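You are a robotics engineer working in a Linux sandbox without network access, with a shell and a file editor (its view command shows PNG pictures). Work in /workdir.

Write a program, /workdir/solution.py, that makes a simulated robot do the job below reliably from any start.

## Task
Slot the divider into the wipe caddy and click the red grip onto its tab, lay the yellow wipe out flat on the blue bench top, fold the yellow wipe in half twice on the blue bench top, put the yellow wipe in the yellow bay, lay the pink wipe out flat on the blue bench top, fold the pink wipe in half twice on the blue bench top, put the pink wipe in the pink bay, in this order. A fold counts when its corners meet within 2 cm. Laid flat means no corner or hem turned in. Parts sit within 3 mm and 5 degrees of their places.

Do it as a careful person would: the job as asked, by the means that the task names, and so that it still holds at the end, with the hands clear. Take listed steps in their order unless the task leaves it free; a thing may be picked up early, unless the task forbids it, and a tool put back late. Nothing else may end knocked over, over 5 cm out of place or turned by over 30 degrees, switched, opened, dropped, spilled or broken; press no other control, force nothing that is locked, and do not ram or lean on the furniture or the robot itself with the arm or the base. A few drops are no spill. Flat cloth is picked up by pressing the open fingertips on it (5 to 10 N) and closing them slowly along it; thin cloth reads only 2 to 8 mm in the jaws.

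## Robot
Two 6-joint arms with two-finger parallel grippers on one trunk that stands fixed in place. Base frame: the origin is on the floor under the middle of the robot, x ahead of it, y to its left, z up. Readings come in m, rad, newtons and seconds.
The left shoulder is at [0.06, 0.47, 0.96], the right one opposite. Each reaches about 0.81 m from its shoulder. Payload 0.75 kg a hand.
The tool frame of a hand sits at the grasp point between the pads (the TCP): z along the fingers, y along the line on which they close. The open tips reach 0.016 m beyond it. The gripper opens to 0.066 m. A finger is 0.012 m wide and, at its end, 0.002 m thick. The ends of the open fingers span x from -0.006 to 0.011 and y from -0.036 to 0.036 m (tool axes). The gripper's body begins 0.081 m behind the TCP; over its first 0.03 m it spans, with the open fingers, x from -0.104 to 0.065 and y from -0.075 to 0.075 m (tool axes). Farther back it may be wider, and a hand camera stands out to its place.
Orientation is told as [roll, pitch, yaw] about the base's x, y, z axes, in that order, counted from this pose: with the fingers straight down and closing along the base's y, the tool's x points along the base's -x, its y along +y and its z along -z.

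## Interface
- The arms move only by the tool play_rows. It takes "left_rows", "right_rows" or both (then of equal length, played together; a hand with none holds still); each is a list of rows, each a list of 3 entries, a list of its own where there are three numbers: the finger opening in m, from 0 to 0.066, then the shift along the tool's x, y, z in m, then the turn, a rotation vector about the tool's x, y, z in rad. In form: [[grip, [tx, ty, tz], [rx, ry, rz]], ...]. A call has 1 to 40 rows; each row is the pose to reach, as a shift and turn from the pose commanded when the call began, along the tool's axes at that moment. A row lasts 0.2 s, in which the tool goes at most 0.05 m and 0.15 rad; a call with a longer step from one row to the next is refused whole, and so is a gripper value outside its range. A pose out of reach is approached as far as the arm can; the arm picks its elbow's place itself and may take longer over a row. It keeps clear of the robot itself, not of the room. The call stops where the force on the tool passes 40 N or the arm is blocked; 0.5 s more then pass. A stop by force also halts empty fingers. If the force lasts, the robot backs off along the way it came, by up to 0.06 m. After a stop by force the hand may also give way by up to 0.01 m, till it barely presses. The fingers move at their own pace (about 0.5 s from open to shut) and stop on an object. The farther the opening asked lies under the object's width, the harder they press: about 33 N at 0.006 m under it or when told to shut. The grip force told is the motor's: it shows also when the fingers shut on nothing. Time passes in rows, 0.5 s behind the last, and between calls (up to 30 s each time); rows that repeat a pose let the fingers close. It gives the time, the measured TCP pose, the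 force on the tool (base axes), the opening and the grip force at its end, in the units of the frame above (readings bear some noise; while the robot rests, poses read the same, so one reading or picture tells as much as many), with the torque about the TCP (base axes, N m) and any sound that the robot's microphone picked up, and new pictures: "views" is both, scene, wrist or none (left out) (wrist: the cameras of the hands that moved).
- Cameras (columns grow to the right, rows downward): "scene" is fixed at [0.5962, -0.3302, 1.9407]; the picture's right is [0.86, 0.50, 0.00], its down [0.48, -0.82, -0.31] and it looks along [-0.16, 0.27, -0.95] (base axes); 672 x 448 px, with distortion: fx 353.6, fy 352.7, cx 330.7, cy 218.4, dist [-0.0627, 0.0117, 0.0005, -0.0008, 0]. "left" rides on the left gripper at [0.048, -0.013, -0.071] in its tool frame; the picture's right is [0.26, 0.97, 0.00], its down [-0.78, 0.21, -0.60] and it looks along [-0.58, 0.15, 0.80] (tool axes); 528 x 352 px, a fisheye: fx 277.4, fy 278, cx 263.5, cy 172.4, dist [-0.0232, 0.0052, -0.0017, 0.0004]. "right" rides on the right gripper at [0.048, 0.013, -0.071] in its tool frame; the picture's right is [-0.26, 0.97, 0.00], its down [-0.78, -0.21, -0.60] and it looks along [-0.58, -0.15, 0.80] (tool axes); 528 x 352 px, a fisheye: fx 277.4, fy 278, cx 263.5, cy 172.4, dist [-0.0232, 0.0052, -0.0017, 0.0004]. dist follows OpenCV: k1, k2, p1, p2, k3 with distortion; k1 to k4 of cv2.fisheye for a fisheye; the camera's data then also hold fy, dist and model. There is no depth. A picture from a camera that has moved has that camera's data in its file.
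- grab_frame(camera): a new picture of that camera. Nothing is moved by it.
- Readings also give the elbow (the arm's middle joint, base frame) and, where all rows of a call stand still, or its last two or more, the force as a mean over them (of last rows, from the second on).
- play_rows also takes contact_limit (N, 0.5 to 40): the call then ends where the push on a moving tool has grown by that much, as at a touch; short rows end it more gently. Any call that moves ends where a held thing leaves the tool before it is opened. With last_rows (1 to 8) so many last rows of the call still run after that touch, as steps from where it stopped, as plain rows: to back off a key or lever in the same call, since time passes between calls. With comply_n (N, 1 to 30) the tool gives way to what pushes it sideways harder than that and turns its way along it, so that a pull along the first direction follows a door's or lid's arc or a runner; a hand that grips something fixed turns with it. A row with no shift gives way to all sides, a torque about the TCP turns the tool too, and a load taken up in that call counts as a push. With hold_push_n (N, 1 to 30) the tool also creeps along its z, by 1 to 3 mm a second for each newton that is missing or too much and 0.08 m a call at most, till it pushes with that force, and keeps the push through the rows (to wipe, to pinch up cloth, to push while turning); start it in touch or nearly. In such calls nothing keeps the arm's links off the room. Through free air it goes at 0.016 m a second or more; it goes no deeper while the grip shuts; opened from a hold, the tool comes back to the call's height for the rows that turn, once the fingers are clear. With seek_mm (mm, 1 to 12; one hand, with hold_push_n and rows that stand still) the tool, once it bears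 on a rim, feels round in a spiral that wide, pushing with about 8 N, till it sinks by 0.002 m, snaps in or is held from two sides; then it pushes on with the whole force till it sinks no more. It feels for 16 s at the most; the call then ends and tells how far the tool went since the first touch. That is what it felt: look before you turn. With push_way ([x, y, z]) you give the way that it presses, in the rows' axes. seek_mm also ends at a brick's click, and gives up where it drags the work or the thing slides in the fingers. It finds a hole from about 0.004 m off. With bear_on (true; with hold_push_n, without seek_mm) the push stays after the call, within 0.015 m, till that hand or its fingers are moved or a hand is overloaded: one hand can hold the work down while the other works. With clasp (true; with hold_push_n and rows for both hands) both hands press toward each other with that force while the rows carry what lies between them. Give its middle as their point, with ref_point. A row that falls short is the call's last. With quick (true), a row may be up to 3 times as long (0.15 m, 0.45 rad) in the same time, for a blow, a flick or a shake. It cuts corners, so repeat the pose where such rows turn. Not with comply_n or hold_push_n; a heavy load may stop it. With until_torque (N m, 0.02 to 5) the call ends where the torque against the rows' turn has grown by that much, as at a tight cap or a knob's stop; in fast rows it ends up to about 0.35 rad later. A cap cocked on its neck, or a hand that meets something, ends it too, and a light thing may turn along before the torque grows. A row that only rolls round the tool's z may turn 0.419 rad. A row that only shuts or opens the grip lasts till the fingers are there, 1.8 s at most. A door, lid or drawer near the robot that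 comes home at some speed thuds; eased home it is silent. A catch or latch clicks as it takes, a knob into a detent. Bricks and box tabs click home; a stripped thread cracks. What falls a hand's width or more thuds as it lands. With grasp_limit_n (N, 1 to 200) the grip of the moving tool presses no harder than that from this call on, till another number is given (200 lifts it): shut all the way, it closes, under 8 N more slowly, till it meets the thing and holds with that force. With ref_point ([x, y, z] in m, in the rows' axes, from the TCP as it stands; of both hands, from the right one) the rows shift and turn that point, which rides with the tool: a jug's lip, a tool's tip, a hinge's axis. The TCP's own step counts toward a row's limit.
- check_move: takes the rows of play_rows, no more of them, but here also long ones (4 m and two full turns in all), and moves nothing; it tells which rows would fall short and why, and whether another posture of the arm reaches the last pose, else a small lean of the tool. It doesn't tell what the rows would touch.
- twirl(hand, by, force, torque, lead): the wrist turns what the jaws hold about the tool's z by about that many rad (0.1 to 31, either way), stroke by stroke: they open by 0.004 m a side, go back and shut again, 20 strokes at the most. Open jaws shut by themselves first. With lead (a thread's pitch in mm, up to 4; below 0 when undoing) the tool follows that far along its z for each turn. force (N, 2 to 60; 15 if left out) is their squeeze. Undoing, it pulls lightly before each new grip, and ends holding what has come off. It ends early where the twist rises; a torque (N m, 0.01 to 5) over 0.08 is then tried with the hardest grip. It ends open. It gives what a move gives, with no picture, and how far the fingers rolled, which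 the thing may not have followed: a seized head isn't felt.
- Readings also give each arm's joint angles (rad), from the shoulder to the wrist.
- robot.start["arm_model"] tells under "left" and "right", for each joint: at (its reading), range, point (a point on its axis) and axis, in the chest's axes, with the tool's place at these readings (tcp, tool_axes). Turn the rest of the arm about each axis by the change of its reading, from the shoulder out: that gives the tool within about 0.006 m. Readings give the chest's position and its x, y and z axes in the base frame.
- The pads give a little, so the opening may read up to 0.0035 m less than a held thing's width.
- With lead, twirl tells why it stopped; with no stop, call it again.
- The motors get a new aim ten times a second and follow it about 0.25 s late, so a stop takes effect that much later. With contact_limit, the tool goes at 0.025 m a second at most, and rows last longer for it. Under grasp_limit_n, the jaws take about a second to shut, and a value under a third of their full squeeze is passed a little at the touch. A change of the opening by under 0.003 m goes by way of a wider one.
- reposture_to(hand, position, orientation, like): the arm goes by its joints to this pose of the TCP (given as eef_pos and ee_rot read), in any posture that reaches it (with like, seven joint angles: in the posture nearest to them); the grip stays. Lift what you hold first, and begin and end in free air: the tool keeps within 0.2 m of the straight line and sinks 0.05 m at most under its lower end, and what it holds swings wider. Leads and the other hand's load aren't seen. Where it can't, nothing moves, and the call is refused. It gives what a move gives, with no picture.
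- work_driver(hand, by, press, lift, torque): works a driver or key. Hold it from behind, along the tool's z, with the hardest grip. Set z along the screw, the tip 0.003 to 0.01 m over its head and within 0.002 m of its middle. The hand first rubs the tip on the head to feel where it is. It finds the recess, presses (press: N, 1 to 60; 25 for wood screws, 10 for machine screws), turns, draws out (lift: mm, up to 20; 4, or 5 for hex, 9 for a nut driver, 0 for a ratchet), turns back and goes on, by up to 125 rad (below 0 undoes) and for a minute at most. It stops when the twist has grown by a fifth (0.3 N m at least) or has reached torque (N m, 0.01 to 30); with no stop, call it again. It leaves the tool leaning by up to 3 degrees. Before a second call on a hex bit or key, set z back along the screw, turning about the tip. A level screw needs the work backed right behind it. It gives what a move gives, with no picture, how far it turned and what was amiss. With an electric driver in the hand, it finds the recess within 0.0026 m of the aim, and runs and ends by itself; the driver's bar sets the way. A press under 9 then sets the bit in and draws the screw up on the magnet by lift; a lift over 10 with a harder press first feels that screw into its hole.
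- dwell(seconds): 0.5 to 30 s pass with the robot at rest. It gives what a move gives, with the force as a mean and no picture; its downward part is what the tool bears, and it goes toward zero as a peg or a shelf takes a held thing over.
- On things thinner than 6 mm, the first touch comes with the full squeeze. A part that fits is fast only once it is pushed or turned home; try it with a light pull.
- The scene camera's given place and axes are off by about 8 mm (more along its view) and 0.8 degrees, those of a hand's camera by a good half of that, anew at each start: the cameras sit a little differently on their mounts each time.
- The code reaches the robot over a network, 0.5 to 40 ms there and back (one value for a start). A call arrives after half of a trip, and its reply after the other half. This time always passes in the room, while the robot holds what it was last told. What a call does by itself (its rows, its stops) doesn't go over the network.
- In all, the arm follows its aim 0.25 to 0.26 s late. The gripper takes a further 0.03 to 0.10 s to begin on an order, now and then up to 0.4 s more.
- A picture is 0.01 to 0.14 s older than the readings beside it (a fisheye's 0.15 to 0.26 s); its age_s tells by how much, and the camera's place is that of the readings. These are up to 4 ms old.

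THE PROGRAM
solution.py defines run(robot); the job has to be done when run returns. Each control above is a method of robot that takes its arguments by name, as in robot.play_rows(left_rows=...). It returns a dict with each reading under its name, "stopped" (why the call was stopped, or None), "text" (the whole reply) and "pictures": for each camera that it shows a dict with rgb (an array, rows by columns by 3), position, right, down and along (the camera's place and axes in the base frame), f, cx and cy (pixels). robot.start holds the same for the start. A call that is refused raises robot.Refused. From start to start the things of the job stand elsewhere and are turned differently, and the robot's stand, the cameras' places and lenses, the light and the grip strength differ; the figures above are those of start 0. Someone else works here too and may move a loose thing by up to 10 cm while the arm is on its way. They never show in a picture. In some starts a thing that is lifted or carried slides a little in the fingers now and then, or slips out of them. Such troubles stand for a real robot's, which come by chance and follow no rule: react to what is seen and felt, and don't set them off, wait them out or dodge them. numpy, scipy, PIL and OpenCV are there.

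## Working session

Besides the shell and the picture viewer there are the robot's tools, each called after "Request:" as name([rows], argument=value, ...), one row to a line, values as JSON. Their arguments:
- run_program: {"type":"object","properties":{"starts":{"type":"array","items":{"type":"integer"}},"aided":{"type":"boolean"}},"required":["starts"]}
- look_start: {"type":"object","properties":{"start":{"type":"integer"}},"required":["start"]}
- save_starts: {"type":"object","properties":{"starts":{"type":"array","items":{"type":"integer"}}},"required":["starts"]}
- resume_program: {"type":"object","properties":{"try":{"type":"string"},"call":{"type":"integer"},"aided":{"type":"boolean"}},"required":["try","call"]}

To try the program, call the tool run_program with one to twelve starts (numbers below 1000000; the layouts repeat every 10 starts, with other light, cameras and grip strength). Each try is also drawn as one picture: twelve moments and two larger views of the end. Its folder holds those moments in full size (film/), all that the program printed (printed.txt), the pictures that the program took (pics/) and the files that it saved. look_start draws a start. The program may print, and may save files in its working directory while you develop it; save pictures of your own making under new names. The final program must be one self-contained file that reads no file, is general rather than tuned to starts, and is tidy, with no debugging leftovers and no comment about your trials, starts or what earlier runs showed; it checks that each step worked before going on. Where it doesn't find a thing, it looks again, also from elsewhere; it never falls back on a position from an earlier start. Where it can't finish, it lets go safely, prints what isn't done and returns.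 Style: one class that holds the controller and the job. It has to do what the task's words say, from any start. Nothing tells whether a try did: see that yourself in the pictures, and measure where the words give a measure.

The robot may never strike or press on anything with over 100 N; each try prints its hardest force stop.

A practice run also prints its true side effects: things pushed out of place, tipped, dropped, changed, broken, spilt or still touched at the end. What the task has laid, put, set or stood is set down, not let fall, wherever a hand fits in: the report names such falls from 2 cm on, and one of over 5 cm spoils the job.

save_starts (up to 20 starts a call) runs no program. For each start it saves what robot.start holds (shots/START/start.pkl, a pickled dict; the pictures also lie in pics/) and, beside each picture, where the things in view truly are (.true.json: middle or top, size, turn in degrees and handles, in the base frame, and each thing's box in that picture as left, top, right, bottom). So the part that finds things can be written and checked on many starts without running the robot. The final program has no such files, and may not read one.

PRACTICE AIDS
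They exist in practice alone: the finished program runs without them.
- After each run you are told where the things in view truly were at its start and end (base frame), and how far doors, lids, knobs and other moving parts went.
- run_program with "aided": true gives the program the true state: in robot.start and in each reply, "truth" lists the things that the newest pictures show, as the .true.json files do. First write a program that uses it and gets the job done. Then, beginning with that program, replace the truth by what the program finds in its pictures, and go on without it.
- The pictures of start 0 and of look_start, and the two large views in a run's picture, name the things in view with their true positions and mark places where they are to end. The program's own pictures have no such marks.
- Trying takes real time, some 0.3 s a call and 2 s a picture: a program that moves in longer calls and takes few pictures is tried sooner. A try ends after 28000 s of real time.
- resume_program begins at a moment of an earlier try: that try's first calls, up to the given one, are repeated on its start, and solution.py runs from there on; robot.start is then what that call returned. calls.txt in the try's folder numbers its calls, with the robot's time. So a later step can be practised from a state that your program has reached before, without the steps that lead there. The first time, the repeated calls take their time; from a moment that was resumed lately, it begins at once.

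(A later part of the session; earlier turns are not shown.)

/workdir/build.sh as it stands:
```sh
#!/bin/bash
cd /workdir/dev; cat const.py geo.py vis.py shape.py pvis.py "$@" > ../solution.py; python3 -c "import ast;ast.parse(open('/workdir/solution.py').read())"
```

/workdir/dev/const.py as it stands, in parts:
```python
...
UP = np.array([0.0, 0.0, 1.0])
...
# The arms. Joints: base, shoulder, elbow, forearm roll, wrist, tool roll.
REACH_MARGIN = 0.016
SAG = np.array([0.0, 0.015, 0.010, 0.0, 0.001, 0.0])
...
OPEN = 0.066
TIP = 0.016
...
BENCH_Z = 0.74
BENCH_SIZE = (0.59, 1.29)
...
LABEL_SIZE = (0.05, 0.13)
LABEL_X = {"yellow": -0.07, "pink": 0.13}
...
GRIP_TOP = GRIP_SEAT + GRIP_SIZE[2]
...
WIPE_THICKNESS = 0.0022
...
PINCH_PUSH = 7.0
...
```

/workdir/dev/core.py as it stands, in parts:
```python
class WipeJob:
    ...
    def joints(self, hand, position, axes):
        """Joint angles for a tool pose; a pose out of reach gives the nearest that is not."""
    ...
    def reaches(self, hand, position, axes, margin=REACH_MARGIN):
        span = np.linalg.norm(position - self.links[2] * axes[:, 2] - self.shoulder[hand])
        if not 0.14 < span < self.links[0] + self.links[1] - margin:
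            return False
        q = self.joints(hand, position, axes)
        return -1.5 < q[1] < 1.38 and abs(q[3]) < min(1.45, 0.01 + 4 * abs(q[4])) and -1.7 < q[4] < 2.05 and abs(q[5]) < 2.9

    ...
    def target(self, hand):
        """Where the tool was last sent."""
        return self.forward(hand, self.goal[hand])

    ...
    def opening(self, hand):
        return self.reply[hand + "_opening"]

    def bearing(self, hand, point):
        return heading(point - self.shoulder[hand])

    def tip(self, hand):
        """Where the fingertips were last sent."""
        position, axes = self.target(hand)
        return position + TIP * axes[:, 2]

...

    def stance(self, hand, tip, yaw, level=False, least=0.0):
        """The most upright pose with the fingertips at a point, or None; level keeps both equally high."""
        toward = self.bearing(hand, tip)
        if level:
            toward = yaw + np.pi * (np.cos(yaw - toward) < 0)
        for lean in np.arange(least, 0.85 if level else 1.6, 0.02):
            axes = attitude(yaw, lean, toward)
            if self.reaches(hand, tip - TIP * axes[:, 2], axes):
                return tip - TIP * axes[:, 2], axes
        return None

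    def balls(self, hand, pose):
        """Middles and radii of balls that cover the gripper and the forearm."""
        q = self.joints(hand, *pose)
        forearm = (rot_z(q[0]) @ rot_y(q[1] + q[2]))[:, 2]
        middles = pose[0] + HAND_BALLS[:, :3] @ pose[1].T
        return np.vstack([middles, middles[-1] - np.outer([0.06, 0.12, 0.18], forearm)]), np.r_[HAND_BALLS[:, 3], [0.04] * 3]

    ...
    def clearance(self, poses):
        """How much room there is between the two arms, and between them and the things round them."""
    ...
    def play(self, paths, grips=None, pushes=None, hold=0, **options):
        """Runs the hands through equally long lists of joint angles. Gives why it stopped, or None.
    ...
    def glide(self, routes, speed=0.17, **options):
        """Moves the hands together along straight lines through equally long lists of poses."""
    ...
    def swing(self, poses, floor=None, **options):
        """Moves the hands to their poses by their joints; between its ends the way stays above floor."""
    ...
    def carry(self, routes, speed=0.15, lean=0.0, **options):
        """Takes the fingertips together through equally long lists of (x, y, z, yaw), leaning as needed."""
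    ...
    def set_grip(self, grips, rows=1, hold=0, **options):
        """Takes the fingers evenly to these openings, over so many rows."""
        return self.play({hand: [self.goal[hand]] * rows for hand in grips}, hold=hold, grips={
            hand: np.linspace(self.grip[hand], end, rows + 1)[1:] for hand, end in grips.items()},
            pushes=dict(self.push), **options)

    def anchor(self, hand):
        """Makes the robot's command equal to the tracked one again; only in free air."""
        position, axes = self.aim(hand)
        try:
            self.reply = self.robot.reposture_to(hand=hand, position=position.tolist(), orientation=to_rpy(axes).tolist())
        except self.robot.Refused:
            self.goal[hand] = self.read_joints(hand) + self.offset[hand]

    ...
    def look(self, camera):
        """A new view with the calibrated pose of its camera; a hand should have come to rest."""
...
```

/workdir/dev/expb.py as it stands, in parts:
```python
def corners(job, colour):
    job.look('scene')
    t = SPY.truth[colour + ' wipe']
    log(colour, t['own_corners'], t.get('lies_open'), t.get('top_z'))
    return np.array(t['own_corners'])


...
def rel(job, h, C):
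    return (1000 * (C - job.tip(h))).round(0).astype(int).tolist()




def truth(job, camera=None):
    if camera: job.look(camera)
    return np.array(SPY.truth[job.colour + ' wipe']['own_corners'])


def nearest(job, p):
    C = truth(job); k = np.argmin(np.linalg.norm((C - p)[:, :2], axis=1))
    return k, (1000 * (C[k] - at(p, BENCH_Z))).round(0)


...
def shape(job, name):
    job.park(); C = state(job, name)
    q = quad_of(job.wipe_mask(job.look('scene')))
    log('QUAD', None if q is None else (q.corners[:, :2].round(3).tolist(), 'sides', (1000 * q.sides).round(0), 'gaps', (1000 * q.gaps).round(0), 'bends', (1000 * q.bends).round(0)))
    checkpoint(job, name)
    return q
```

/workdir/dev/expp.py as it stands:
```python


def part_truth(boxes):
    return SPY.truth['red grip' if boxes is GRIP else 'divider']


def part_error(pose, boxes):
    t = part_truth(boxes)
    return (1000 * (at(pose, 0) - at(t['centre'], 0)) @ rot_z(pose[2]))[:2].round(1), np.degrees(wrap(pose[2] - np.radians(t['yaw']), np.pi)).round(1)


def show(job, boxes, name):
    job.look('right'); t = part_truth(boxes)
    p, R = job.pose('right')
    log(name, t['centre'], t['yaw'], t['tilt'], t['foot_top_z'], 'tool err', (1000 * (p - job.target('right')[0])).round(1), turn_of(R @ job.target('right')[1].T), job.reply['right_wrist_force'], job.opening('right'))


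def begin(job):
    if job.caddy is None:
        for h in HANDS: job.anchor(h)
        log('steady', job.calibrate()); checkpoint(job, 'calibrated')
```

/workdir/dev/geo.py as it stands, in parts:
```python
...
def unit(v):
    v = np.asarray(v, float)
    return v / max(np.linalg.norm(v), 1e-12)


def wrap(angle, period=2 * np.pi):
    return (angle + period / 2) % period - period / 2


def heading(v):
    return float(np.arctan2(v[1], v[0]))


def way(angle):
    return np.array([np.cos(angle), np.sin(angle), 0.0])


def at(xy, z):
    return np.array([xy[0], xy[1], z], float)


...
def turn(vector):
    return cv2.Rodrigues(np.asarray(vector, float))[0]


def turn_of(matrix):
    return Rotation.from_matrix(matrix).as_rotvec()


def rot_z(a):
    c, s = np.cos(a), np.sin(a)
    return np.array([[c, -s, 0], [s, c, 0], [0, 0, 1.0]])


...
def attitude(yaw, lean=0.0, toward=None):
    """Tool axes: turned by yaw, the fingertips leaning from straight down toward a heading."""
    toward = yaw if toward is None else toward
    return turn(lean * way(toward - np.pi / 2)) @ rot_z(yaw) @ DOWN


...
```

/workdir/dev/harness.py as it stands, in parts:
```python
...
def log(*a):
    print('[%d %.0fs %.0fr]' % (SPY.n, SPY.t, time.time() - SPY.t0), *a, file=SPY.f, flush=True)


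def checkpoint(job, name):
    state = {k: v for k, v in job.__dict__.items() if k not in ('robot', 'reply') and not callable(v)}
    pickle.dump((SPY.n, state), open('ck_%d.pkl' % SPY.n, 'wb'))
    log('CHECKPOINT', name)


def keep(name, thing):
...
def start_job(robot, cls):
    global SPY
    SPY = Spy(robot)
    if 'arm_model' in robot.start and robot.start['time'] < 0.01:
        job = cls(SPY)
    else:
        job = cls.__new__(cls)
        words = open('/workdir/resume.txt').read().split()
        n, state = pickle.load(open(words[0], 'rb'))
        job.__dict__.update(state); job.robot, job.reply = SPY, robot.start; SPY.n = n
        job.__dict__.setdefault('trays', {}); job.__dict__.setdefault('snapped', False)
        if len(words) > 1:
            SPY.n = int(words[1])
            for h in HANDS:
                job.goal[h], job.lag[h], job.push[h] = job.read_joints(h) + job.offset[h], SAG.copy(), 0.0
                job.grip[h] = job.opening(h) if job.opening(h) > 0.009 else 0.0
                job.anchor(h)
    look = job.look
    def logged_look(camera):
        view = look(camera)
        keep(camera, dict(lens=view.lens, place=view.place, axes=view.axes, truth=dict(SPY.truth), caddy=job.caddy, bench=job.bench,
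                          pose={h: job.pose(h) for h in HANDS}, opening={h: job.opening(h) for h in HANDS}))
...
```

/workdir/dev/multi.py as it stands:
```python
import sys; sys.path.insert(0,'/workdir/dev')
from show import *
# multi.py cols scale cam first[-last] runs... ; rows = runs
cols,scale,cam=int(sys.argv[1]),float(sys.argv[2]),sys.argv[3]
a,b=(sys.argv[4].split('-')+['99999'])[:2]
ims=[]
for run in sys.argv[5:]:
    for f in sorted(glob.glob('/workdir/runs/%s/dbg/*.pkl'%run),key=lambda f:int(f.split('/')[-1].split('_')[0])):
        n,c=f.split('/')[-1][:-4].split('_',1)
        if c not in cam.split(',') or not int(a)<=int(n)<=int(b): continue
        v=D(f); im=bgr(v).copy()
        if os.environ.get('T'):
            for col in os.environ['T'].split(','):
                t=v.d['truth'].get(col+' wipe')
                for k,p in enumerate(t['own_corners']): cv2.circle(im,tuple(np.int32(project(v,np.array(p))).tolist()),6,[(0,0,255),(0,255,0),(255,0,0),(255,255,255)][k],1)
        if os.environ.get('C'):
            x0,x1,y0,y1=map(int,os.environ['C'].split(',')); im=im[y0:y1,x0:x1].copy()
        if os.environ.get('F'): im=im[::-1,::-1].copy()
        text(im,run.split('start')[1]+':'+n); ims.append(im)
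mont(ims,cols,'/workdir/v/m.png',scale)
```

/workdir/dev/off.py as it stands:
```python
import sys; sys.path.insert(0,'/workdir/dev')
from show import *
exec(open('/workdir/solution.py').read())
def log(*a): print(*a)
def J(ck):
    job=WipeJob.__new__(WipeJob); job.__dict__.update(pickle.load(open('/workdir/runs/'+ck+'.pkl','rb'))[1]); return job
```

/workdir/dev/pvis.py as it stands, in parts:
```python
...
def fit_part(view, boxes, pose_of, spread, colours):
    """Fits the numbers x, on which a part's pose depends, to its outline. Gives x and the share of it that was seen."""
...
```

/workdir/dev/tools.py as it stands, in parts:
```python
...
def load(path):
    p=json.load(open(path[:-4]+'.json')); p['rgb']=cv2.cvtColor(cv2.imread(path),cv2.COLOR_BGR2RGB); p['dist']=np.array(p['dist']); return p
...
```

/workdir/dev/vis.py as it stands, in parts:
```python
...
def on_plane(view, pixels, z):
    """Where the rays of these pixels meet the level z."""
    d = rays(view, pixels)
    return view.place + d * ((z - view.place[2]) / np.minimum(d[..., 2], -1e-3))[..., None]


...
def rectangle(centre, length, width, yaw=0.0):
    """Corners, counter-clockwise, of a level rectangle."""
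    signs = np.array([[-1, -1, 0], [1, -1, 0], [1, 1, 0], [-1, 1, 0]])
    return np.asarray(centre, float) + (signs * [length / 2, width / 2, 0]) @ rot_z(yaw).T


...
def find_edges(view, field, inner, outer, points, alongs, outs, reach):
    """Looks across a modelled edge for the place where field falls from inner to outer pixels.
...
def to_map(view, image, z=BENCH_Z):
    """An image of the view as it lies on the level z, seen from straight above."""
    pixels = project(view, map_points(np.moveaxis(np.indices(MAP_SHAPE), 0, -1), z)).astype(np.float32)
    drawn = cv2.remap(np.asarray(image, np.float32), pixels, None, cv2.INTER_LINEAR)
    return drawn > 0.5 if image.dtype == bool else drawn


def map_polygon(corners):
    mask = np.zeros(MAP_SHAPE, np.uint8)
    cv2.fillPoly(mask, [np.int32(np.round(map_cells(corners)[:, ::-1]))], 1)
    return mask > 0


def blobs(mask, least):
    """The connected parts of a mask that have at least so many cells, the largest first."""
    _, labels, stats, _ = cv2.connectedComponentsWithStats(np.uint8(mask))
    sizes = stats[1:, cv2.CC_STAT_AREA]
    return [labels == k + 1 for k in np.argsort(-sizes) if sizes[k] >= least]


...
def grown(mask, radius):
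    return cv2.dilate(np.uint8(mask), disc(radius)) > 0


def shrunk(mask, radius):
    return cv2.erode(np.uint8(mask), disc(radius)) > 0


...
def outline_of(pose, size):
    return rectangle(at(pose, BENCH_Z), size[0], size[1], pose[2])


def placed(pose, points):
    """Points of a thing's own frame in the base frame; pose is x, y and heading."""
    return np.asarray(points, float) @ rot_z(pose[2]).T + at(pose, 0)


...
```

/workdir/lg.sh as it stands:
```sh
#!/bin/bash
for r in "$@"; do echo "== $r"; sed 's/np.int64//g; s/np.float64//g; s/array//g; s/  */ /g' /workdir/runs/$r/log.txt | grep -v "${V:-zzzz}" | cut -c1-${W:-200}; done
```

```bash
cd /workdir/dev; python3 - <<'E'
s=open('harness.py').read()
s=s.replace('''    pickle.dump((SPY.n, state), open('ck_%d.pkl' % SPY.n, 'wb'))
''','''    pickle.dump((SPY.n, state), open('ck_%d.pkl' % SPY.n, 'wb'))
    open('/workdir/cks.txt', 'a').write('%s/ck_%d.pkl %s\\n' % (os.getcwd(), SPY.n, mark_of(job.reply)))
''')
s=s.replace('''def checkpoint(''','''def mark_of(reply):
    return ','.join('%.4f' % v for v in [*reply['left_eef_pos'], *reply['right_eef_pos'], reply['time']])


def checkpoint(''')
s=s.replace('''        words = open('/workdir/resume.txt').read().split()
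''','''        words = open('/workdir/resume.txt').read().split()
        mine = np.array(mark_of(robot.start).split(','), float)
        known = [l.split() for l in open('/workdir/cks.txt')]
        known = [(np.abs((np.array(m.split(','), float) - mine) * ([1] * 6 + [0.01])).max(), p) for p, m in known]
        if known and min(known)[0] < 0.002: words = [min(known)[1]]
        log('resumed', words, min(known, default=None))
''')
open('harness.py','w').write(s)
E
touch ../cks.txt
cat > cloth.py <<'E'

    # ------------------------------------------------------------ holding a wipe

    def wipe_mask(self, view, z=BENCH_Z + WIPE_THICKNESS):
        """Where the wipe covers the level map, or None."""
        label = placed(self.caddy, rectangle([LABEL_X[self.colour], 0, 0], *np.add(LABEL_SIZE, 0.03)))
        mask = to_map(view, getattr(view, self.colour), z) & ~map_polygon(label)
        found = blobs(shrunk(grown(mask & map_polygon(outline_of(self.bench, np.add(BENCH_SIZE, 0.1))), 1), 1), 800)
        return ndimage.binary_fill_holes(found[0]) if found else None

    def holds(self, hand):
        return self.grip[hand] == 0 and self.opening(hand) > 0.0005

    def sight_corner(self, hand, corner, out, layers):
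        """Where a hand's camera sees the square corner that is expected at a point; else that point."""
        def pose_of(x):
            return at(corner[:2] + x[:2], BENCH_Z), rot_z(out - np.pi / 4 + x[2])

        view, height = self.look(hand), layers * WIPE_THICKNESS
        colours = view.u - view.v, getattr(view, self.colour), view.blue
        x, share = fit_part(view, np.array([[[-0.05, -0.05, height / 2], [0.1, 0.1, height / 2]]]), pose_of,
                            np.array([0.01, 0.01, 0.05]), colours)
        log('corner', hand, (1000 * x).round(0), 'share %.2f' % share, 'truth', nearest(self, pose_of(x)[0]))
        return pose_of(x)[0] if share > 0.08 else corner

    def pinch_pose(self, hand, point, out, yaw, style):
        """The pose with one fingertip on the wipe, inset from a point of its border, and one on the bench; or None."""
        inset, gap, step = style
        middle = at(point, BENCH_Z + step / 2 - 0.0006) + (gap - inset) / 2 * way(out)
        pose = self.stance(hand, middle, yaw, level=True)
        if pose is None:
            return None
        axes = turn(step / (inset + gap) * way(out + np.pi / 2)) @ pose[1]
        return middle - TIP * axes[:, 2], axes

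    def hover(self, poses, height=0.045):
        self.swing({hand: (position + height * UP, axes) for hand, (position, axes) in poses.items()},
                   grips=dict.fromkeys(poses, OPEN), floor=GRIP_TOP + 0.04)
        for hand in poses:
            self.anchor(hand)

    def pinch(self, poses, outs, style, push=PINCH_PUSH):
        """Presses the open fingertips down across the wipe's border, closes them slowly and lifts a little."""
        width, steps = style[0] + style[1], np.linspace(0, 1, 6)[1:]
        self.glide({hand: [(position + 0.03 * UP, axes), (position, axes)] for hand, (position, axes) in poses.items()},
                   grips=dict.fromkeys(poses, width), speed=0.06)
        self.play({hand: [self.goal[hand]] * 2 for hand in poses}, pushes=dict.fromkeys(poses, [push / 2, push]), hold=1)
        for h in poses: log('down', h, (1000 * (self.pose(h)[0] - poses[h][0])).round(1), (turn_of(self.pose(h)[1] @ poses[h][1].T) @ way(outs[h] + np.pi / 2)).round(3))
        self.play({hand: [self.joints(hand, position - t * width / 2 * way(outs[hand]), axes) for t in steps]
                   for hand, (position, axes) in poses.items()},
                  grips=dict.fromkeys(poses, width * (1 - steps)), pushes=dict.fromkeys(poses, push))
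        self.glide({hand: [(self.target(hand)[0] + 0.015 * UP - 0.003 * way(outs[hand]), axes)]
                    for hand, (_, axes) in poses.items()}, speed=0.06, hold=1)
        for h in poses: self.look(h); log('pinched', h, self.opening(h), rel(self, h, truth(self)))
        return all(self.holds(hand) for hand in poses)

    def let_go(self, outs, stroke=0.03):
        """Opens the fingers a little, strokes what they held flat toward these headings and lifts the hands."""
        self.set_grip({hand: self.opening(hand) + 0.011 for hand in outs})
        poses = {hand: self.target(hand) for hand in outs}
        self.glide({hand: [(position + stroke * way(outs[hand]), axes)] for hand, (position, axes) in poses.items()}, speed=0.04)
        self.carry({hand: [np.r_[self.tip(hand) + 0.07 * UP, self.yaw(hand)]] for hand in outs})

    # ------------------------------------------------------------ folding

    def fold(self, quad, moves, layers, style, aside, height):
        """Lays one side of the wipe on the opposite one.

        moves gives, for each hand, the corner beside which it pinches, the corner that this is to
        meet, and the next corner along its side."""
        def beside(corner, k, along):
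            return corner + aside * unit(quad.corners[along] - quad.corners[k])

        plans = {}
        for hand, (k, goal, along) in moves.items():
            yaw = heading(quad.corners[k] - quad.corners[along])
            plans[hand] = yaw, yaw + np.pi / 2 * np.sign(np.cross(way(yaw), quad.corners[k] - quad.corners[goal])[2])
        poses = {hand: self.pinch_pose(hand, beside(quad.corners[k], k, along), *plans[hand][::-1], style)
                 for hand, (k, _, along) in moves.items()}
        log('room', self.clearance(poses), [np.arccos(-p[1][2, 2]).round(2) for p in poses.values()])
        self.hover(poses)
        for hand, (k, _, along) in moves.items():
            corner = self.sight_corner(hand, quad.corners[k], quad.outs[k], layers)
            poses[hand] = self.pinch_pose(hand, beside(corner, k, along), *plans[hand][::-1], style)
        if not self.pinch(poses, {hand: plans[hand][1] for hand in moves}, style):
            return False
        routes, ends, outs = {}, {}, {}
        for hand, (k, goal, along) in moves.items():
            side = quad.corners[goal] - quad.corners[(along + 2 * (along - k) + (0)) % 4] if 0 else quad.corners[goal] - quad.corners[(k + 2) % 4]
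            yaw = heading(side)
            outs[hand] = yaw + np.pi / 2 * np.sign(np.cross(side, quad.corners[goal] - quad.corners[k])[2])
            ends[hand] = np.r_[-aside * unit(side) - (style[0] - 0.003) * way(outs[hand]) + (0.003 + 2 * layers * WIPE_THICKNESS) * UP, yaw]
            start, end = np.r_[self.tip(hand), self.yaw(hand)], ends[hand] + np.r_[at(quad.corners[goal], BENCH_Z), 0]
            end[3] = start[3] + wrap(yaw - start[3])
            routes[hand] = [start + (end - start) * (t / 2 + (1 - np.cos(np.pi * t)) / 4) + [0, 0, height * np.sin(np.pi * t), 0]
                            for t in np.linspace(0, 0.76, 8)[1:]]
        self.carry(routes, speed=0.1, hold=2)
        if not all(self.holds(hand) for hand in moves):
            return False
        for hand, (k, goal, along) in moves.items():
            end = ends[hand] + np.r_[at(self.sight_corner(hand, quad.corners[goal], quad.outs[goal], layers), BENCH_Z), 0]
            routes[hand] = [end + [0, 0, 0.02, 0], end]
        self.carry(routes, speed=0.06, hold=1)
        held = all(self.holds(hand) for hand in moves)
        for hand in moves: self.look(hand); log('laid', rel(self, hand, truth(self)))
        self.let_go(outs)
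        for hand in moves: self.anchor(hand); self.look(hand)
        return held
E
cat > exp6.py <<'E'


def run(robot):
    job = start_job(robot, WipeJob)
    q = shape(job, 'flat')
    if not job.fold(q, {'left': (2, 3, 1), 'right': (1, 0, 2)}, 1, (0.025, 0.008, 0.002), 0.05, 0.10): return
    q = shape(job, 'strip')
    if not job.fold(q, {'left': (3, 0, 2)}, 2, (0.028, 0.009, 0.004), 0.055, 0.10): return
    q = shape(job, 'pack')
E
cd ..; cat resume.txt; ./build.sh core.py cloth.py parts.py harness.py expb.py expp.py exp6.py
```

```text
/workdir/runs/025_start7/ck_186.pkl
```

Request:
resume_program(try="025_start7", call=186, aided=true)

```text
start 7: the program ran to its end; ended at 302 s after 13 calls; force stops 1, the hardest at 40 N; side effects: wp yellow is still touched; picture: runs/031_start7/film.png
truly, at the start (base frame, m): divider middle [0.628, -0.429, 0.779], turned 9.0 degrees; red grip middle [0.444, -0.522, 0.751], turned 74.0 degrees; yellow wipe middle [0.341, 0.409, 0.764], its own corners [[0.316, 0.518, 0.745], [0.33, 0.421, 0.745], [0.439, 0.32, 0.774], [0.283, 0.446, 0.745]], 21% lying open; blue bench top top [0.51, 0.05, 0.74], turned -90.0 degrees; yellow bay top [0.355, -0.25, 0.744], turned -90.0 degrees; pink wipe middle [0.558, 0.413, 0.764], its own corners [[0.588, 0.489, 0.741], [0.534, 0.406, 0.741], [0.537, 0.286, 0.741], [0.667, 0.435, 0.759]], 24% lying open; pink bay top [0.555, -0.25, 0.744], turned -90.0 degrees; white wash tray middle [0.35, 0.426, 0.752], turned -85.0 degrees; black wash tray middle [0.67, 0.303, 0.752], turned -83.0 degrees
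truly, at the end (base frame, m): divider middle [0.628, -0.429, 0.779], turned 9.0 degrees; red grip middle [0.444, -0.522, 0.751], turned 74.0 degrees; yellow wipe middle [0.423, 0.012, 0.743], its own corners [[0.279, -0.129, 0.741], [0.546, -0.115, 0.783], [0.575, 0.153, 0.742], [0.283, 0.156, 0.755]], 95% lying open; blue bench top top [0.51, 0.05, 0.74], turned -90.0 degrees; yellow bay top [0.357, -0.252, 0.744], turned -91.0 degrees; pink wipe middle [0.558, 0.413, 0.764], its own corners [[0.588, 0.489, 0.741], [0.534, 0.406, 0.741], [0.537, 0.286, 0.741], [0.667, 0.435, 0.759]], 24% lying open; pink bay top [0.557, -0.255, 0.744], turned -91.0 degrees; wipe caddy middle [0.457, -0.254, 0.76], turned -91.0 degrees; black wash tray middle [0.67, 0.303, 0.752], turned -83.0 degrees; divider rest middle [0.628, -0.429, 0.752], turned 9.0 degrees; white wash tray middle [0.35, 0.426, 0.752], turned -85.0 degrees
```

```bash
cd /workdir; ./lg.sh $(ls runs | tail -1); T=yellow F=1 python3 dev/multi.py 4 0.75 right,left 0 $(ls runs | tail -1)
```

```text
== 031_start7
[0 289s 0r] resumed ['/workdir/runs/025_start7/ck_186.pkl'] None
[187 289s 1r] STATE flat [[0.28, -0.127, 0.741], [0.565, -0.125, 0.741], [0.573, 0.155, 0.746], [0.283, 0.158, 0.755]] open 1.0 top 0.755 sides [0.285 0.285 0.28 0.29 ]
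[188 289s 2r] QUAD ([[0.274, -0.132], [0.566, -0.131], [0.564, 0.16], [0.274, 0.16]], 'sides', ([292., 291., 290., 293.]), 'gaps', ([9., 9., 6., 5.]), 'bends', ([3., 2., 2., 2.]))
[188 289s 2r] CHECKPOINT flat
[188 289s 2r] room 0.011305405205797509 [(0.21), (0.36)]
[192 297s 11r] corner left [ 5. 2. -16.] share 0.40 truth ((2), ([ 4., -6., 6.]))
[193 297s 13r] corner right [ 3. -0. 8.] share 0.35 truth ((1), ([-4., 6., 1.]))
[195 299s 18r] STOP stopped in row 2 (left hand): the force on the tool passed its limit at 40 N (the readings are from after the stop); the commanded pose is now the measured one
[195 299s 18r] down left [ 2.6 -0.7 8.3] -0.022
[195 299s 18r] down right [-0.1 -0. 2.2] -0.007
[198 302s 28r] pinched left 0.0 [[-262, -240, -14], [5, -226, 28], [34, 42, -13], [-258, 45, 0]]
[199 302s 29r] pinched right 0.0022 [[-261, -47, -14], [6, -33, 28], [35, 235, -13], [-257, 238, 0]]
```

View /workdir/v/m.png

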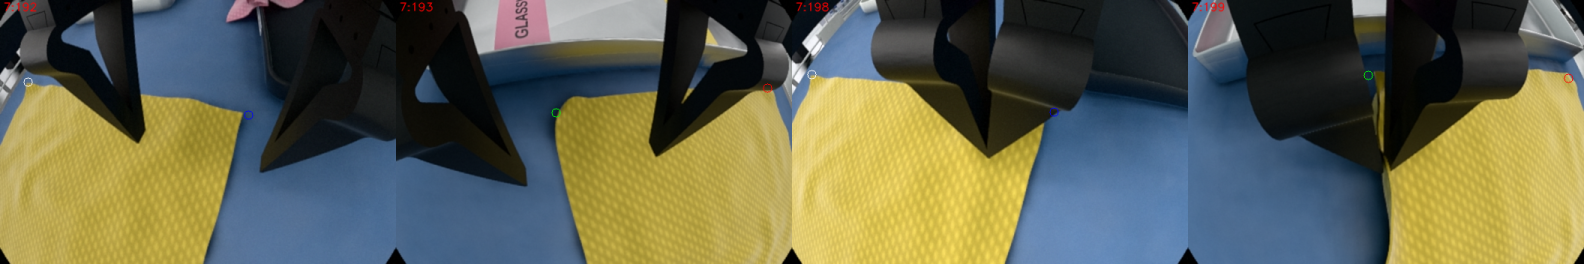

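```bash
cd /workdir; cat > /tmp/a.py <<'E'
exec(open('/workdir/dev/off.py').read())
job=J('025_start7/ck_186'); print(job.links)
rows=[]
for f in glob.glob('/workdir/runs/0[23]*/plays.pkl'):
    with open(f,'rb') as fh:
        while True:
            try: n,h,q,cmd,goal,F,M,hold,r=pickle.load(fh)
            except EOFError: break
            u,fo,t=job.links
            span=np.sqrt(u*u+fo*fo+2*u*fo*np.cos(q[2]))
            rows.append((u+fo-span,np.linalg.norm(F),int(f.split('start')[1].split('/')[0]),*(q-cmd),*(q-goal)))
            if r: print(f,n,h,round(u+fo-span,3),F,r[:60])
R=np.array(rows)
for a,b in ((0,0.012),(0.012,0.02),(0.02,0.03),(0.03,0.045),(0.045,0.07),(0.07,0.12),(0.12,0.5)):
    m=(R[:,0]>=a)&(R[:,0]<b)
    if m.sum(): print(a,b,m.sum(),np.percentile(R[m,1],[50,90,100]).round(0),'lag p5/p95',np.percentile(R[m,4:6],[5,95],axis=0).T.round(3).tolist())
for s in np.unique(R[:,2]):
    m=R[:,2]==s; print(s,m.sum(),np.percentile(R[m,3:9],[8,92],axis=0).T.round(3).tolist())
E
python3 /tmp/a.py; tail -12 runs/031_start7/calls.txt | cut -c1-200
```

```text
[0.3059 0.3    0.1997]
/workdir/runs/031_start7/plays.pkl 195 left 0.008 [14.2, -9.5, -1.6] stopped in row 2 (left hand): the force on the tool passed i
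/workdir/runs/031_start7/plays.pkl 195 right 0.009 [-3.2, -2.4, 1.5] stopped in row 2 (left hand): the force on the tool passed i
/workdir/runs/026_start7/plays.pkl 230 left 0.006 [11.4, -5.7, 0.7] stopped in row 4 (left hand): the force on the tool passed i
/workdir/runs/026_start7/plays.pkl 234 left 0.006 [-16.5, 9.3, 3.3] stopped in row 2 (left hand): the force on the tool passed i
0 0.012 42 [16. 25. 39.] lag p5/p95 [[-0.015, 0.044], [-0.005, 0.042]]
0.012 0.02 153 [17. 24. 27.] lag p5/p95 [[-0.002, 0.045], [-0.007, 0.031]]
0.02 0.03 61 [16. 23. 25.] lag p5/p95 [[0.001, 0.041], [-0.018, 0.034]]
0.03 0.045 46 [17. 21. 23.] lag p5/p95 [[0.003, 0.045], [-0.011, 0.03]]
0.045 0.07 79 [14. 19. 22.] lag p5/p95 [[0.002, 0.038], [-0.004, 0.031]]
0.07 0.12 165 [ 7. 16. 28.] lag p5/p95 [[0.002, 0.038], [-0.006, 0.025]]
0.12 0.5 756 [ 7. 12. 33.] lag p5/p95 [[-0.002, 0.032], [-0.004, 0.021]]
0.0 176 [[-0.009, 0.005], [0.0, 0.038], [-0.007, 0.025], [-0.003, 0.004], [-0.006, 0.013], [-0.011, 0.007]]
1.0 43 [[-0.008, 0.005], [0.005, 0.032], [-0.001, 0.018], [-0.003, 0.002], [-0.003, 0.007], [-0.007, 0.006]]
2.0 48 [[-0.007, 0.004], [0.001, 0.029], [-0.006, 0.02], [-0.004, 0.002], [-0.002, 0.01], [-0.007, 0.007]]
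3.0 67 [[-0.007, 0.007], [0.004, 0.034], [-0.002, 0.021], [-0.003, 0.006], [-0.005, 0.008], [-0.016, 0.009]]
4.0 141 [[-0.009, 0.006], [0.002, 0.031], [-0.002, 0.024], [-0.004, 0.004], [-0.006, 0.006], [-0.009, 0.01]]
5.0 173 [[-0.007, 0.007], [0.003, 0.035], [-0.002, 0.021], [-0.003, 0.003], [-0.007, 0.008], [-0.009, 0.008]]
6.0 43 [[-0.005, 0.006], [0.003, 0.027], [0.001, 0.018], [-0.003, 0.003], [-0.004, 0.004], [-0.01, 0.008]]
7.0 382 [[-0.005, 0.008], [-0.003, 0.034], [-0.002, 0.023], [-0.004, 0.019], [-0.013, 0.008], [-0.013, 0.006]]
8.0 67 [[-0.005, 0.005], [0.004, 0.039], [-0.003, 0.025], [-0.004, 0.003], [-0.006, 0.007], [-0.008, 0.008]]
9.0 72 [[-0.006, 0.006], [-0.002, 0.034], [-0.004, 0.025], [-0.003, 0.003], [-0.006, 0.009], [-0.009, 0.011]]
12.0 47 [[-0.006, 0.004], [0.003, 0.028], [-0.004, 0.024], [-0.003, 0.003], [-0.006, 0.006], [-0.007, 0.008]]
13.0 43 [[-0.005, 0.005], [0.004, 0.032], [-0.001, 0.019], [-0.003, 0.002], [-0.004, 0.007], [-0.006, 0.007]]
188 289.4 s grab_frame
189 295.3 s play_rows
190 296.1 s reposture_to
191 296.8 s reposture_to
192 296.8 s grab_frame
193 296.9 s grab_frame
194 298.5 s play_rows
195 299.4 s play_rows
196 301.1 s play_rows
197 302.3 s play_rows
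198 302.3 s grab_frame
199 302.3 s grab_frame
```

```bash
cd /workdir/dev; python3 - <<'E'
s=open('core.py').read()
a=s.index("    def stance("); b=s.index("    def balls(")
s=s[:a]+'''    def stance(self, hand, tip, yaw, level=False, least=0.0, tilt=np.eye(3)):
        """The most upright pose with the fingertips at a point, or None; level keeps both equally high, but for tilt."""
        toward = self.bearing(hand, tip)
        if level:
            toward = yaw + np.pi * (np.cos(yaw - toward) < 0)
        for lean in np.arange(least, 0.85 if level else 1.6, 0.02):
            axes = tilt @ attitude(yaw, lean, toward)
            if self.reaches(hand, tip - TIP * axes[:, 2], axes):
                return tip - TIP * axes[:, 2], axes
        return None

'''+s[b:]
open('core.py','w').write(s)
s=open('const.py').read()
s=s.replace("REACH_MARGIN = 0.016","REACH_MARGIN = 0.02")
open('const.py','w').write(s)
s=open('cloth.py').read()
a=s.index("        pose = self.stance(hand, middle, yaw, level=True)"); b=s.index("    def hover(")
s=s[:a]+'''        return self.stance(hand, middle, yaw, level=True, tilt=turn(step / (inset + gap) * way(out + np.pi / 2)))

'''+s[b:]
s=s.replace("quad.corners[goal] - quad.corners[(along + 2 * (along - k) + (0)) % 4] if 0 else ","")
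open('cloth.py','w').write(s)
E
cd ..; ./build.sh core.py cloth.py parts.py harness.py expb.py expp.py exp6.py
```

```text
(no output)
```

Request:
resume_program(try="025_start7", call=186, aided=true)

```text
start 7: the program ran to its end; ended at 355 s after 50 calls; force stops 0; side effects: none; picture: runs/032_start7/film.png
truly, at the start (base frame, m): divider middle [0.628, -0.429, 0.779], turned 9.0 degrees; red grip middle [0.444, -0.522, 0.751], turned 74.0 degrees; yellow wipe middle [0.341, 0.409, 0.764], its own corners [[0.316, 0.518, 0.745], [0.33, 0.421, 0.745], [0.439, 0.32, 0.774], [0.283, 0.446, 0.745]], 21% lying open; blue bench top top [0.51, 0.05, 0.74], turned -90.0 degrees; yellow bay top [0.355, -0.25, 0.744], turned -90.0 degrees; pink wipe middle [0.558, 0.413, 0.764], its own corners [[0.588, 0.489, 0.741], [0.534, 0.406, 0.741], [0.537, 0.286, 0.741], [0.667, 0.435, 0.759]], 24% lying open; pink bay top [0.555, -0.25, 0.744], turned -90.0 degrees; white wash tray middle [0.35, 0.426, 0.752], turned -85.0 degrees; black wash tray middle [0.67, 0.303, 0.752], turned -83.0 degrees
truly, at the end (base frame, m): divider middle [0.628, -0.429, 0.779], turned 9.0 degrees; red grip middle [0.444, -0.522, 0.751], turned 74.0 degrees; yellow wipe middle [0.349, -0.061, 0.746], its own corners [[0.279, -0.121, 0.741], [0.293, -0.118, 0.752], [0.298, -0.145, 0.741], [0.276, -0.122, 0.749]], 26% lying open; blue bench top top [0.51, 0.05, 0.74], turned -90.0 degrees; yellow bay top [0.357, -0.252, 0.744], turned -91.0 degrees; pink wipe middle [0.558, 0.413, 0.764], its own corners [[0.588, 0.489, 0.741], [0.534, 0.406, 0.741], [0.537, 0.286, 0.741], [0.667, 0.435, 0.759]], 24% lying open; pink bay top [0.557, -0.255, 0.744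], turned -91.0 degrees; white wash tray middle [0.35, 0.426, 0.752], turned -85.0 degrees
```

```bash
cd /workdir; ./lg.sh $(ls runs | tail -1); T=yellow F=1 python3 dev/multi.py 4 0.75 right,left 0 $(ls runs | tail -1)
```

```text
== 032_start7
[0 289s 0r] resumed ['/workdir/runs/031_start7/ck_188.pkl'] ((0.0), '/workdir/runs/031_start7/ck_188.pkl')
[189 289s 1r] STATE flat [[0.28, -0.127, 0.741], [0.565, -0.125, 0.741], [0.573, 0.155, 0.746], [0.283, 0.158, 0.755]] open 1.0 top 0.755 sides [0.285 0.285 0.28 0.29 ]
[190 289s 2r] QUAD ([[0.274, -0.132], [0.566, -0.131], [0.564, 0.16], [0.274, 0.16]], 'sides', ([292., 291., 290., 293.]), 'gaps', ([9., 9., 6., 5.]), 'bends', ([3., 2., 2., 2.]))
[190 289s 2r] CHECKPOINT flat
[190 289s 2r] room -0.005891094304780714 [(0.35), (0.5)]
[194 296s 11r] corner left [ 4. 2. -16.] share 0.38 truth ((2), ([ 5., -7., 6.]))
[195 296s 12r] corner right [ 2. -0. 3.] share 0.36 truth ((1), ([-3., 7., 1.]))
[197 299s 18r] down left [ 1.4 0.8 -0. ] -0.0
[197 299s 18r] down right [1.7 0.2 1.9] -0.003
[200 302s 28r] pinched left 0.0019 [[-255, -240, -14], [8, -232, -14], [12, 31, 2], [-252, 47, 0]]
[201 302s 30r] pinched right 0.0087 [[-254, -47, -14], [9, -39, -14], [13, 224, 2], [-251, 240, 0]]
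[203 306s 45r] corner left [3. 0. 4.] share 0.23 truth ((3), ([10., -3., 15.]))
[204 306s 47r] corner right [ 7. -6. 37.] share 0.24 truth ((0), ([ 7., 10., 1.]))
[206 308s 57r] laid [[-12, -239, -6], [10, -232, 12], [-4, 21, 28], [-13, 47, 8]]
[207 308s 58r] laid [[-16, -41, -6], [6, -33, 13], [-8, 219, 28], [-17, 245, 8]]
[216 321s 82r] STATE strip [[0.279, -0.128, 0.741], [0.292, -0.123, 0.754], [0.283, 0.157, 0.746], [0.283, 0.161, 0.746]] open 0.52 top 0.754 sides [0.289 0.019 0.28 0.004]
[217 321s 83r] QUAD ([[0.275, -0.132], [0.421, -0.139], [0.424, 0.164], [0.28, 0.156]], 'sides', ([146., 303., 145., 288.]), 'gaps', ([7., 4., 5., 2.]), 'bends', ([2., 1., 2., 2.]))
[217 321s 83r] CHECKPOINT strip
[217 321s 83r] room 0.06589625869518796 [(0.11)]
[221 332s 94r] corner left [-5. 4. 22.] share 0.41 truth ((3), ([9., 1., 6.]))
[223 335s 99r] down left [0.9 0.1 0.2] 0.003
[226 338s 109r] pinched left 0.0031 [[-52, -246, -15], [-39, -241, -2], [-30, 8, 25], [-37, 8, 25]]
[228 341s 123r] corner left [ 0. 13. -6.] share 0.20 truth ((0), ([4., 5., 1.]))
[230 344s 133r] laid [[-51, -26, -11], [-37, -19, 1], [-28, -8, 25], [-35, -8, 22]]
[237 355s 157r] STATE pack [[0.279, -0.121, 0.741], [0.293, -0.118, 0.752], [0.298, -0.145, 0.741], [0.276, -0.122, 0.749]] open 0.26 top 0.77 sides [0.009 0.018 0.03 0.033]
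[238 355s 158r] QUAD ([[0.266, -0.141], [0.421, -0.131], [0.421, 0.014], [0.272, 0.022]], 'sides', ([156., 145., 149., 162.]), 'gaps', ([22., 6., 8., 5.]), 'bends', ([8., 1., 2., 3.]))
[238 355s 158r] CHECKPOINT pack
```

View /workdir/v/m.png

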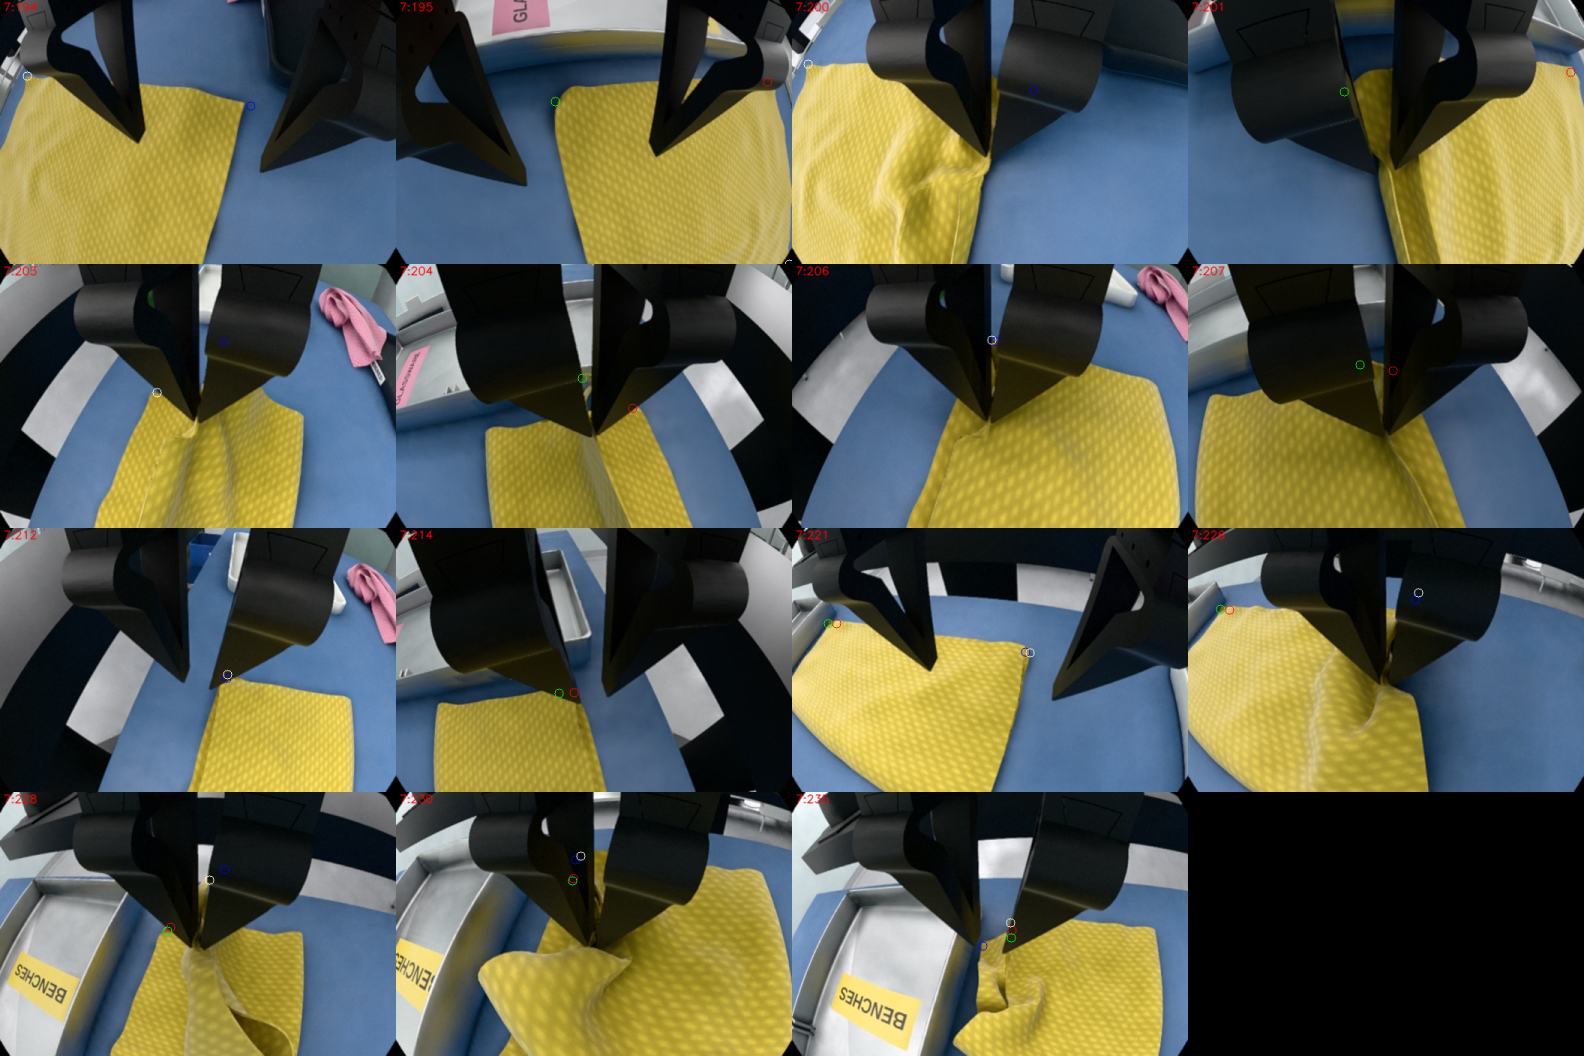

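```bash
cd /workdir/dev; python3 - <<'E'
s=open('expb.py').read()
s=s.replace("    checkpoint(job, name)\n    return q","    if SPY.t > SPY.start['time'] + 0.5: checkpoint(job, name)\n    return q")
open('expb.py','w').write(s)
E
sed -i '/031_start7\/ck_188\|032_start7\/ck_190/d' ../cks.txt; cat ../cks.txt | tail -3; grep -n "321\.[0-9] s\|355\.[0-9] s" ../runs/032_start7/calls.txt
cat > exp8.py <<'E'


def edge_at(job, h, p, out):
    v = job.look(h)
    pts = p + np.outer(np.linspace(-0.012, 0.012, 9), way(out + np.pi / 2))
    f, px = find_edges(v, v.u - v.v, getattr(v, job.colour), v.blue, pts, np.tile(way(out + np.pi / 2), (9, 1)), np.tile(way(out), (9, 1)), 30)
    return p + np.median((on_plane(v, px, BENCH_Z + 0.0015) - p) @ way(out)) * way(out) if len(f) else p


def trials(job, items, inset, gap=0.008, step=0.002, push=7, rows=5, slide=1.0, rise=0.0):
    style = inset, gap, step
    poses = {h: job.pinch_pose(h, p, out, yaw, style) for h, (p, out, yaw) in items.items()}
    job.swing({h: (p + 0.035 * UP, R) for h, (p, R) in poses.items()}, grips=dict.fromkeys(poses, OPEN), hold=3)
    poses = {h: job.pinch_pose(h, edge_at(job, h, p, out), out, yaw, style) for h, (p, out, yaw) in items.items()}
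    outs = {h: items[h][1] for h in items}
    width, steps = inset + gap, np.linspace(0, 1, rows + 1)[1:]
    job.glide({h: [(p + 0.02 * UP, R), (p, R)] for h, (p, R) in poses.items()}, grips=dict.fromkeys(poses, width), speed=0.06)
    job.play({h: [job.goal[h]] * 2 for h in poses}, pushes=dict.fromkeys(poses, [push / 2, push]), hold=1)
    e = {h: (1000 * (job.pose(h)[0] - poses[h][0]) @ rot_z(outs[h])).round(1) for h in poses}
    def bent(h, t):
        p, R = poses[h]; foot = p + TIP * R[:, 2] - width / 2 * way(outs[h])
        R = turn(-rise * min(1, 3 * t) * way(outs[h] + np.pi / 2)) @ R
        return job.joints(h, foot + (1 - slide * t) * width / 2 * R[:, 1] * np.sign(R[:, 1] @ way(outs[h])) - TIP * R[:, 2], R)
    job.play({h: [bent(h, t) for t in steps] for h in poses}, grips=dict.fromkeys(poses, width * (1 - steps)), pushes=dict.fromkeys(poses, push))
    job.glide({h: [(job.target(h)[0] + 0.008 * UP - 0.002 * way(outs[h]), poses[h][1])] for h in poses}, speed=0.06, hold=1)
    for h in poses: job.look(h)
    log('in %.0f gap %.0f step %.1f push %d rows %d slide %.1f rise %.2f' % (1000 * inset, 1000 * gap, 1000 * step, push, rows, slide, rise), {h: (job.opening(h) * 1000, e[h].tolist()) for h in poses})
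    job.glide({h: [(job.target(h)[0] - 0.005 * UP + 0.004 * way(outs[h]), poses[h][1])] for h in poses}, speed=0.06)
    job.let_go(outs)


def run(robot):
    job = start_job(robot, WipeJob)
    plan = [dict(inset=0.016), dict(inset=0.020), dict(inset=0.024), dict(inset=0.030), dict(inset=0.020, rise=0.25), dict(inset=0.026, rise=0.25)]
    for k, kw in enumerate(plan):
        a = (0, 2, 4, 1, 3, 5)[k]
        trials(job, {'left': (np.array([0.52 - 0.03 * a, 0.16, BENCH_Z]), np.pi / 2, 0.0), 'right': (np.array([0.275, 0.02 - 0.024 * a, BENCH_Z]), np.pi, np.pi / 2)}, **kw)
    shape(job, 'end')
E
cd ..; ./build.sh core.py cloth.py parts.py harness.py expb.py expp.py exp8.py
```

```text
/workdir/runs/032_start7/ck_217.pkl 0.2538,0.5549,1.0437,0.2532,-0.5449,1.0442,320.7000
/workdir/runs/032_start7/ck_238.pkl 0.2536,0.5550,1.0432,0.2514,-0.5446,1.0422,354.6000
```

Request:
resume_program(try="025_start7", call=186, aided=true)

```text
start 7: the program ran to its end; ended at 378 s after 81 calls; force stops 0; side effects: none; picture: runs/033_start7/film.png
truly, at the start (base frame, m): divider middle [0.628, -0.429, 0.779], turned 9.0 degrees; red grip middle [0.444, -0.522, 0.751], turned 74.0 degrees; yellow wipe middle [0.341, 0.409, 0.764], its own corners [[0.316, 0.518, 0.745], [0.33, 0.421, 0.745], [0.439, 0.32, 0.774], [0.283, 0.446, 0.745]], 21% lying open; blue bench top top [0.51, 0.05, 0.74], turned -90.0 degrees; yellow bay top [0.355, -0.25, 0.744], turned -90.0 degrees; pink wipe middle [0.558, 0.413, 0.764], its own corners [[0.588, 0.489, 0.741], [0.534, 0.406, 0.741], [0.537, 0.286, 0.741], [0.667, 0.435, 0.759]], 24% lying open; pink bay top [0.555, -0.25, 0.744], turned -90.0 degrees; white wash tray middle [0.35, 0.426, 0.752],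 turned -85.0 degrees; black wash tray middle [0.67, 0.303, 0.752], turned -83.0 degrees
truly, at the end (base frame, m): divider middle [0.628, -0.429, 0.779], turned 9.0 degrees; red grip middle [0.444, -0.522, 0.751], turned 74.0 degrees; yellow wipe middle [0.405, 0.086, 0.742], its own corners [[0.25, -0.05, 0.741], [0.534, -0.061, 0.741], [0.563, 0.219, 0.749], [0.272, 0.228, 0.754]], 97% lying open; blue bench top top [0.51, 0.05, 0.74], turned -90.0 degrees; yellow bay top [0.357, -0.252, 0.744], turned -91.0 degrees; pink wipe middle [0.558, 0.413, 0.764], its own corners [[0.588, 0.489, 0.741], [0.534, 0.406, 0.741], [0.537, 0.286, 0.741], [0.667, 0.435, 0.759]], 24% lying open; pink bay top [0.557, -0.255, 0.744], turned -91.0 degrees; white wash tray middle [0.35, 0.426, 0.752], turned -85.0 degrees
```

```bash
cd /workdir; ./lg.sh $(ls runs | tail -1); C=130,400,100,352 F=1 python3 dev/multi.py 8 0.75 right,left 0 $(ls runs | tail -1)
```

```text
== 033_start7
[0 289s 0r] resumed ['/workdir/runs/025_start7/ck_186.pkl'] ((0.3139999999999998), '/workdir/runs/032_start7/ck_217.pkl')
[195 302s 25r] in 16 gap 8 step 2.0 push 7 rows 5 slide 1.0 rise 0.00 {'left': (2.6, [0.1, 0.9, -0.6]), 'right': (3.7, [0.2, -0.5, 2.3])}
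[208 315s 70r] in 20 gap 8 step 2.0 push 7 rows 5 slide 1.0 rise 0.00 {'left': (0.0, [-0.1, 0.4, 0.9]), 'right': (1.4, [0.7, 0.6, 1.9])}
[221 328s 105r] in 24 gap 8 step 2.0 push 7 rows 5 slide 1.0 rise 0.00 {'left': (2.0, [0.6, 0.1, -0.4]), 'right': (1.9, [-1.4, 0.3, 1.6])}
[234 341s 148r] in 30 gap 8 step 2.0 push 7 rows 5 slide 1.0 rise 0.00 {'left': (0.0, [0.4, 0.0, 0.9]), 'right': (0.0, [-1.1, -0.6, 3.4])}
[247 354s 178r] in 20 gap 8 step 2.0 push 7 rows 5 slide 1.0 rise 0.25 {'left': (0.0, [0.1, 0.4, 1.0]), 'right': (1.9, [-0.3, -0.0, 1.9])}
[260 367s 210r] in 26 gap 8 step 2.0 push 7 rows 5 slide 1.0 rise 0.25 {'left': (0.0, [-1.0, 1.3, 1.1]), 'right': (0.0, [-2.0, 0.9, 1.7])}
[266 378s 227r] STATE end [[0.25, -0.05, 0.741], [0.534, -0.061, 0.741], [0.563, 0.219, 0.749], [0.272, 0.228, 0.754]] open 0.97 top 0.754 sides [0.279 0.284 0.282 0.291]
[267 378s 227r] QUAD ([[0.254, -0.053], [0.534, -0.067], [0.554, 0.222], [0.268, 0.234]], 'sides', ([280., 290., 286., 287.]), 'gaps', ([3., 7., 2., 4.]), 'bends', ([3., 4., 4., 7.]))
[267 378s 227r] CHECKPOINT end
```

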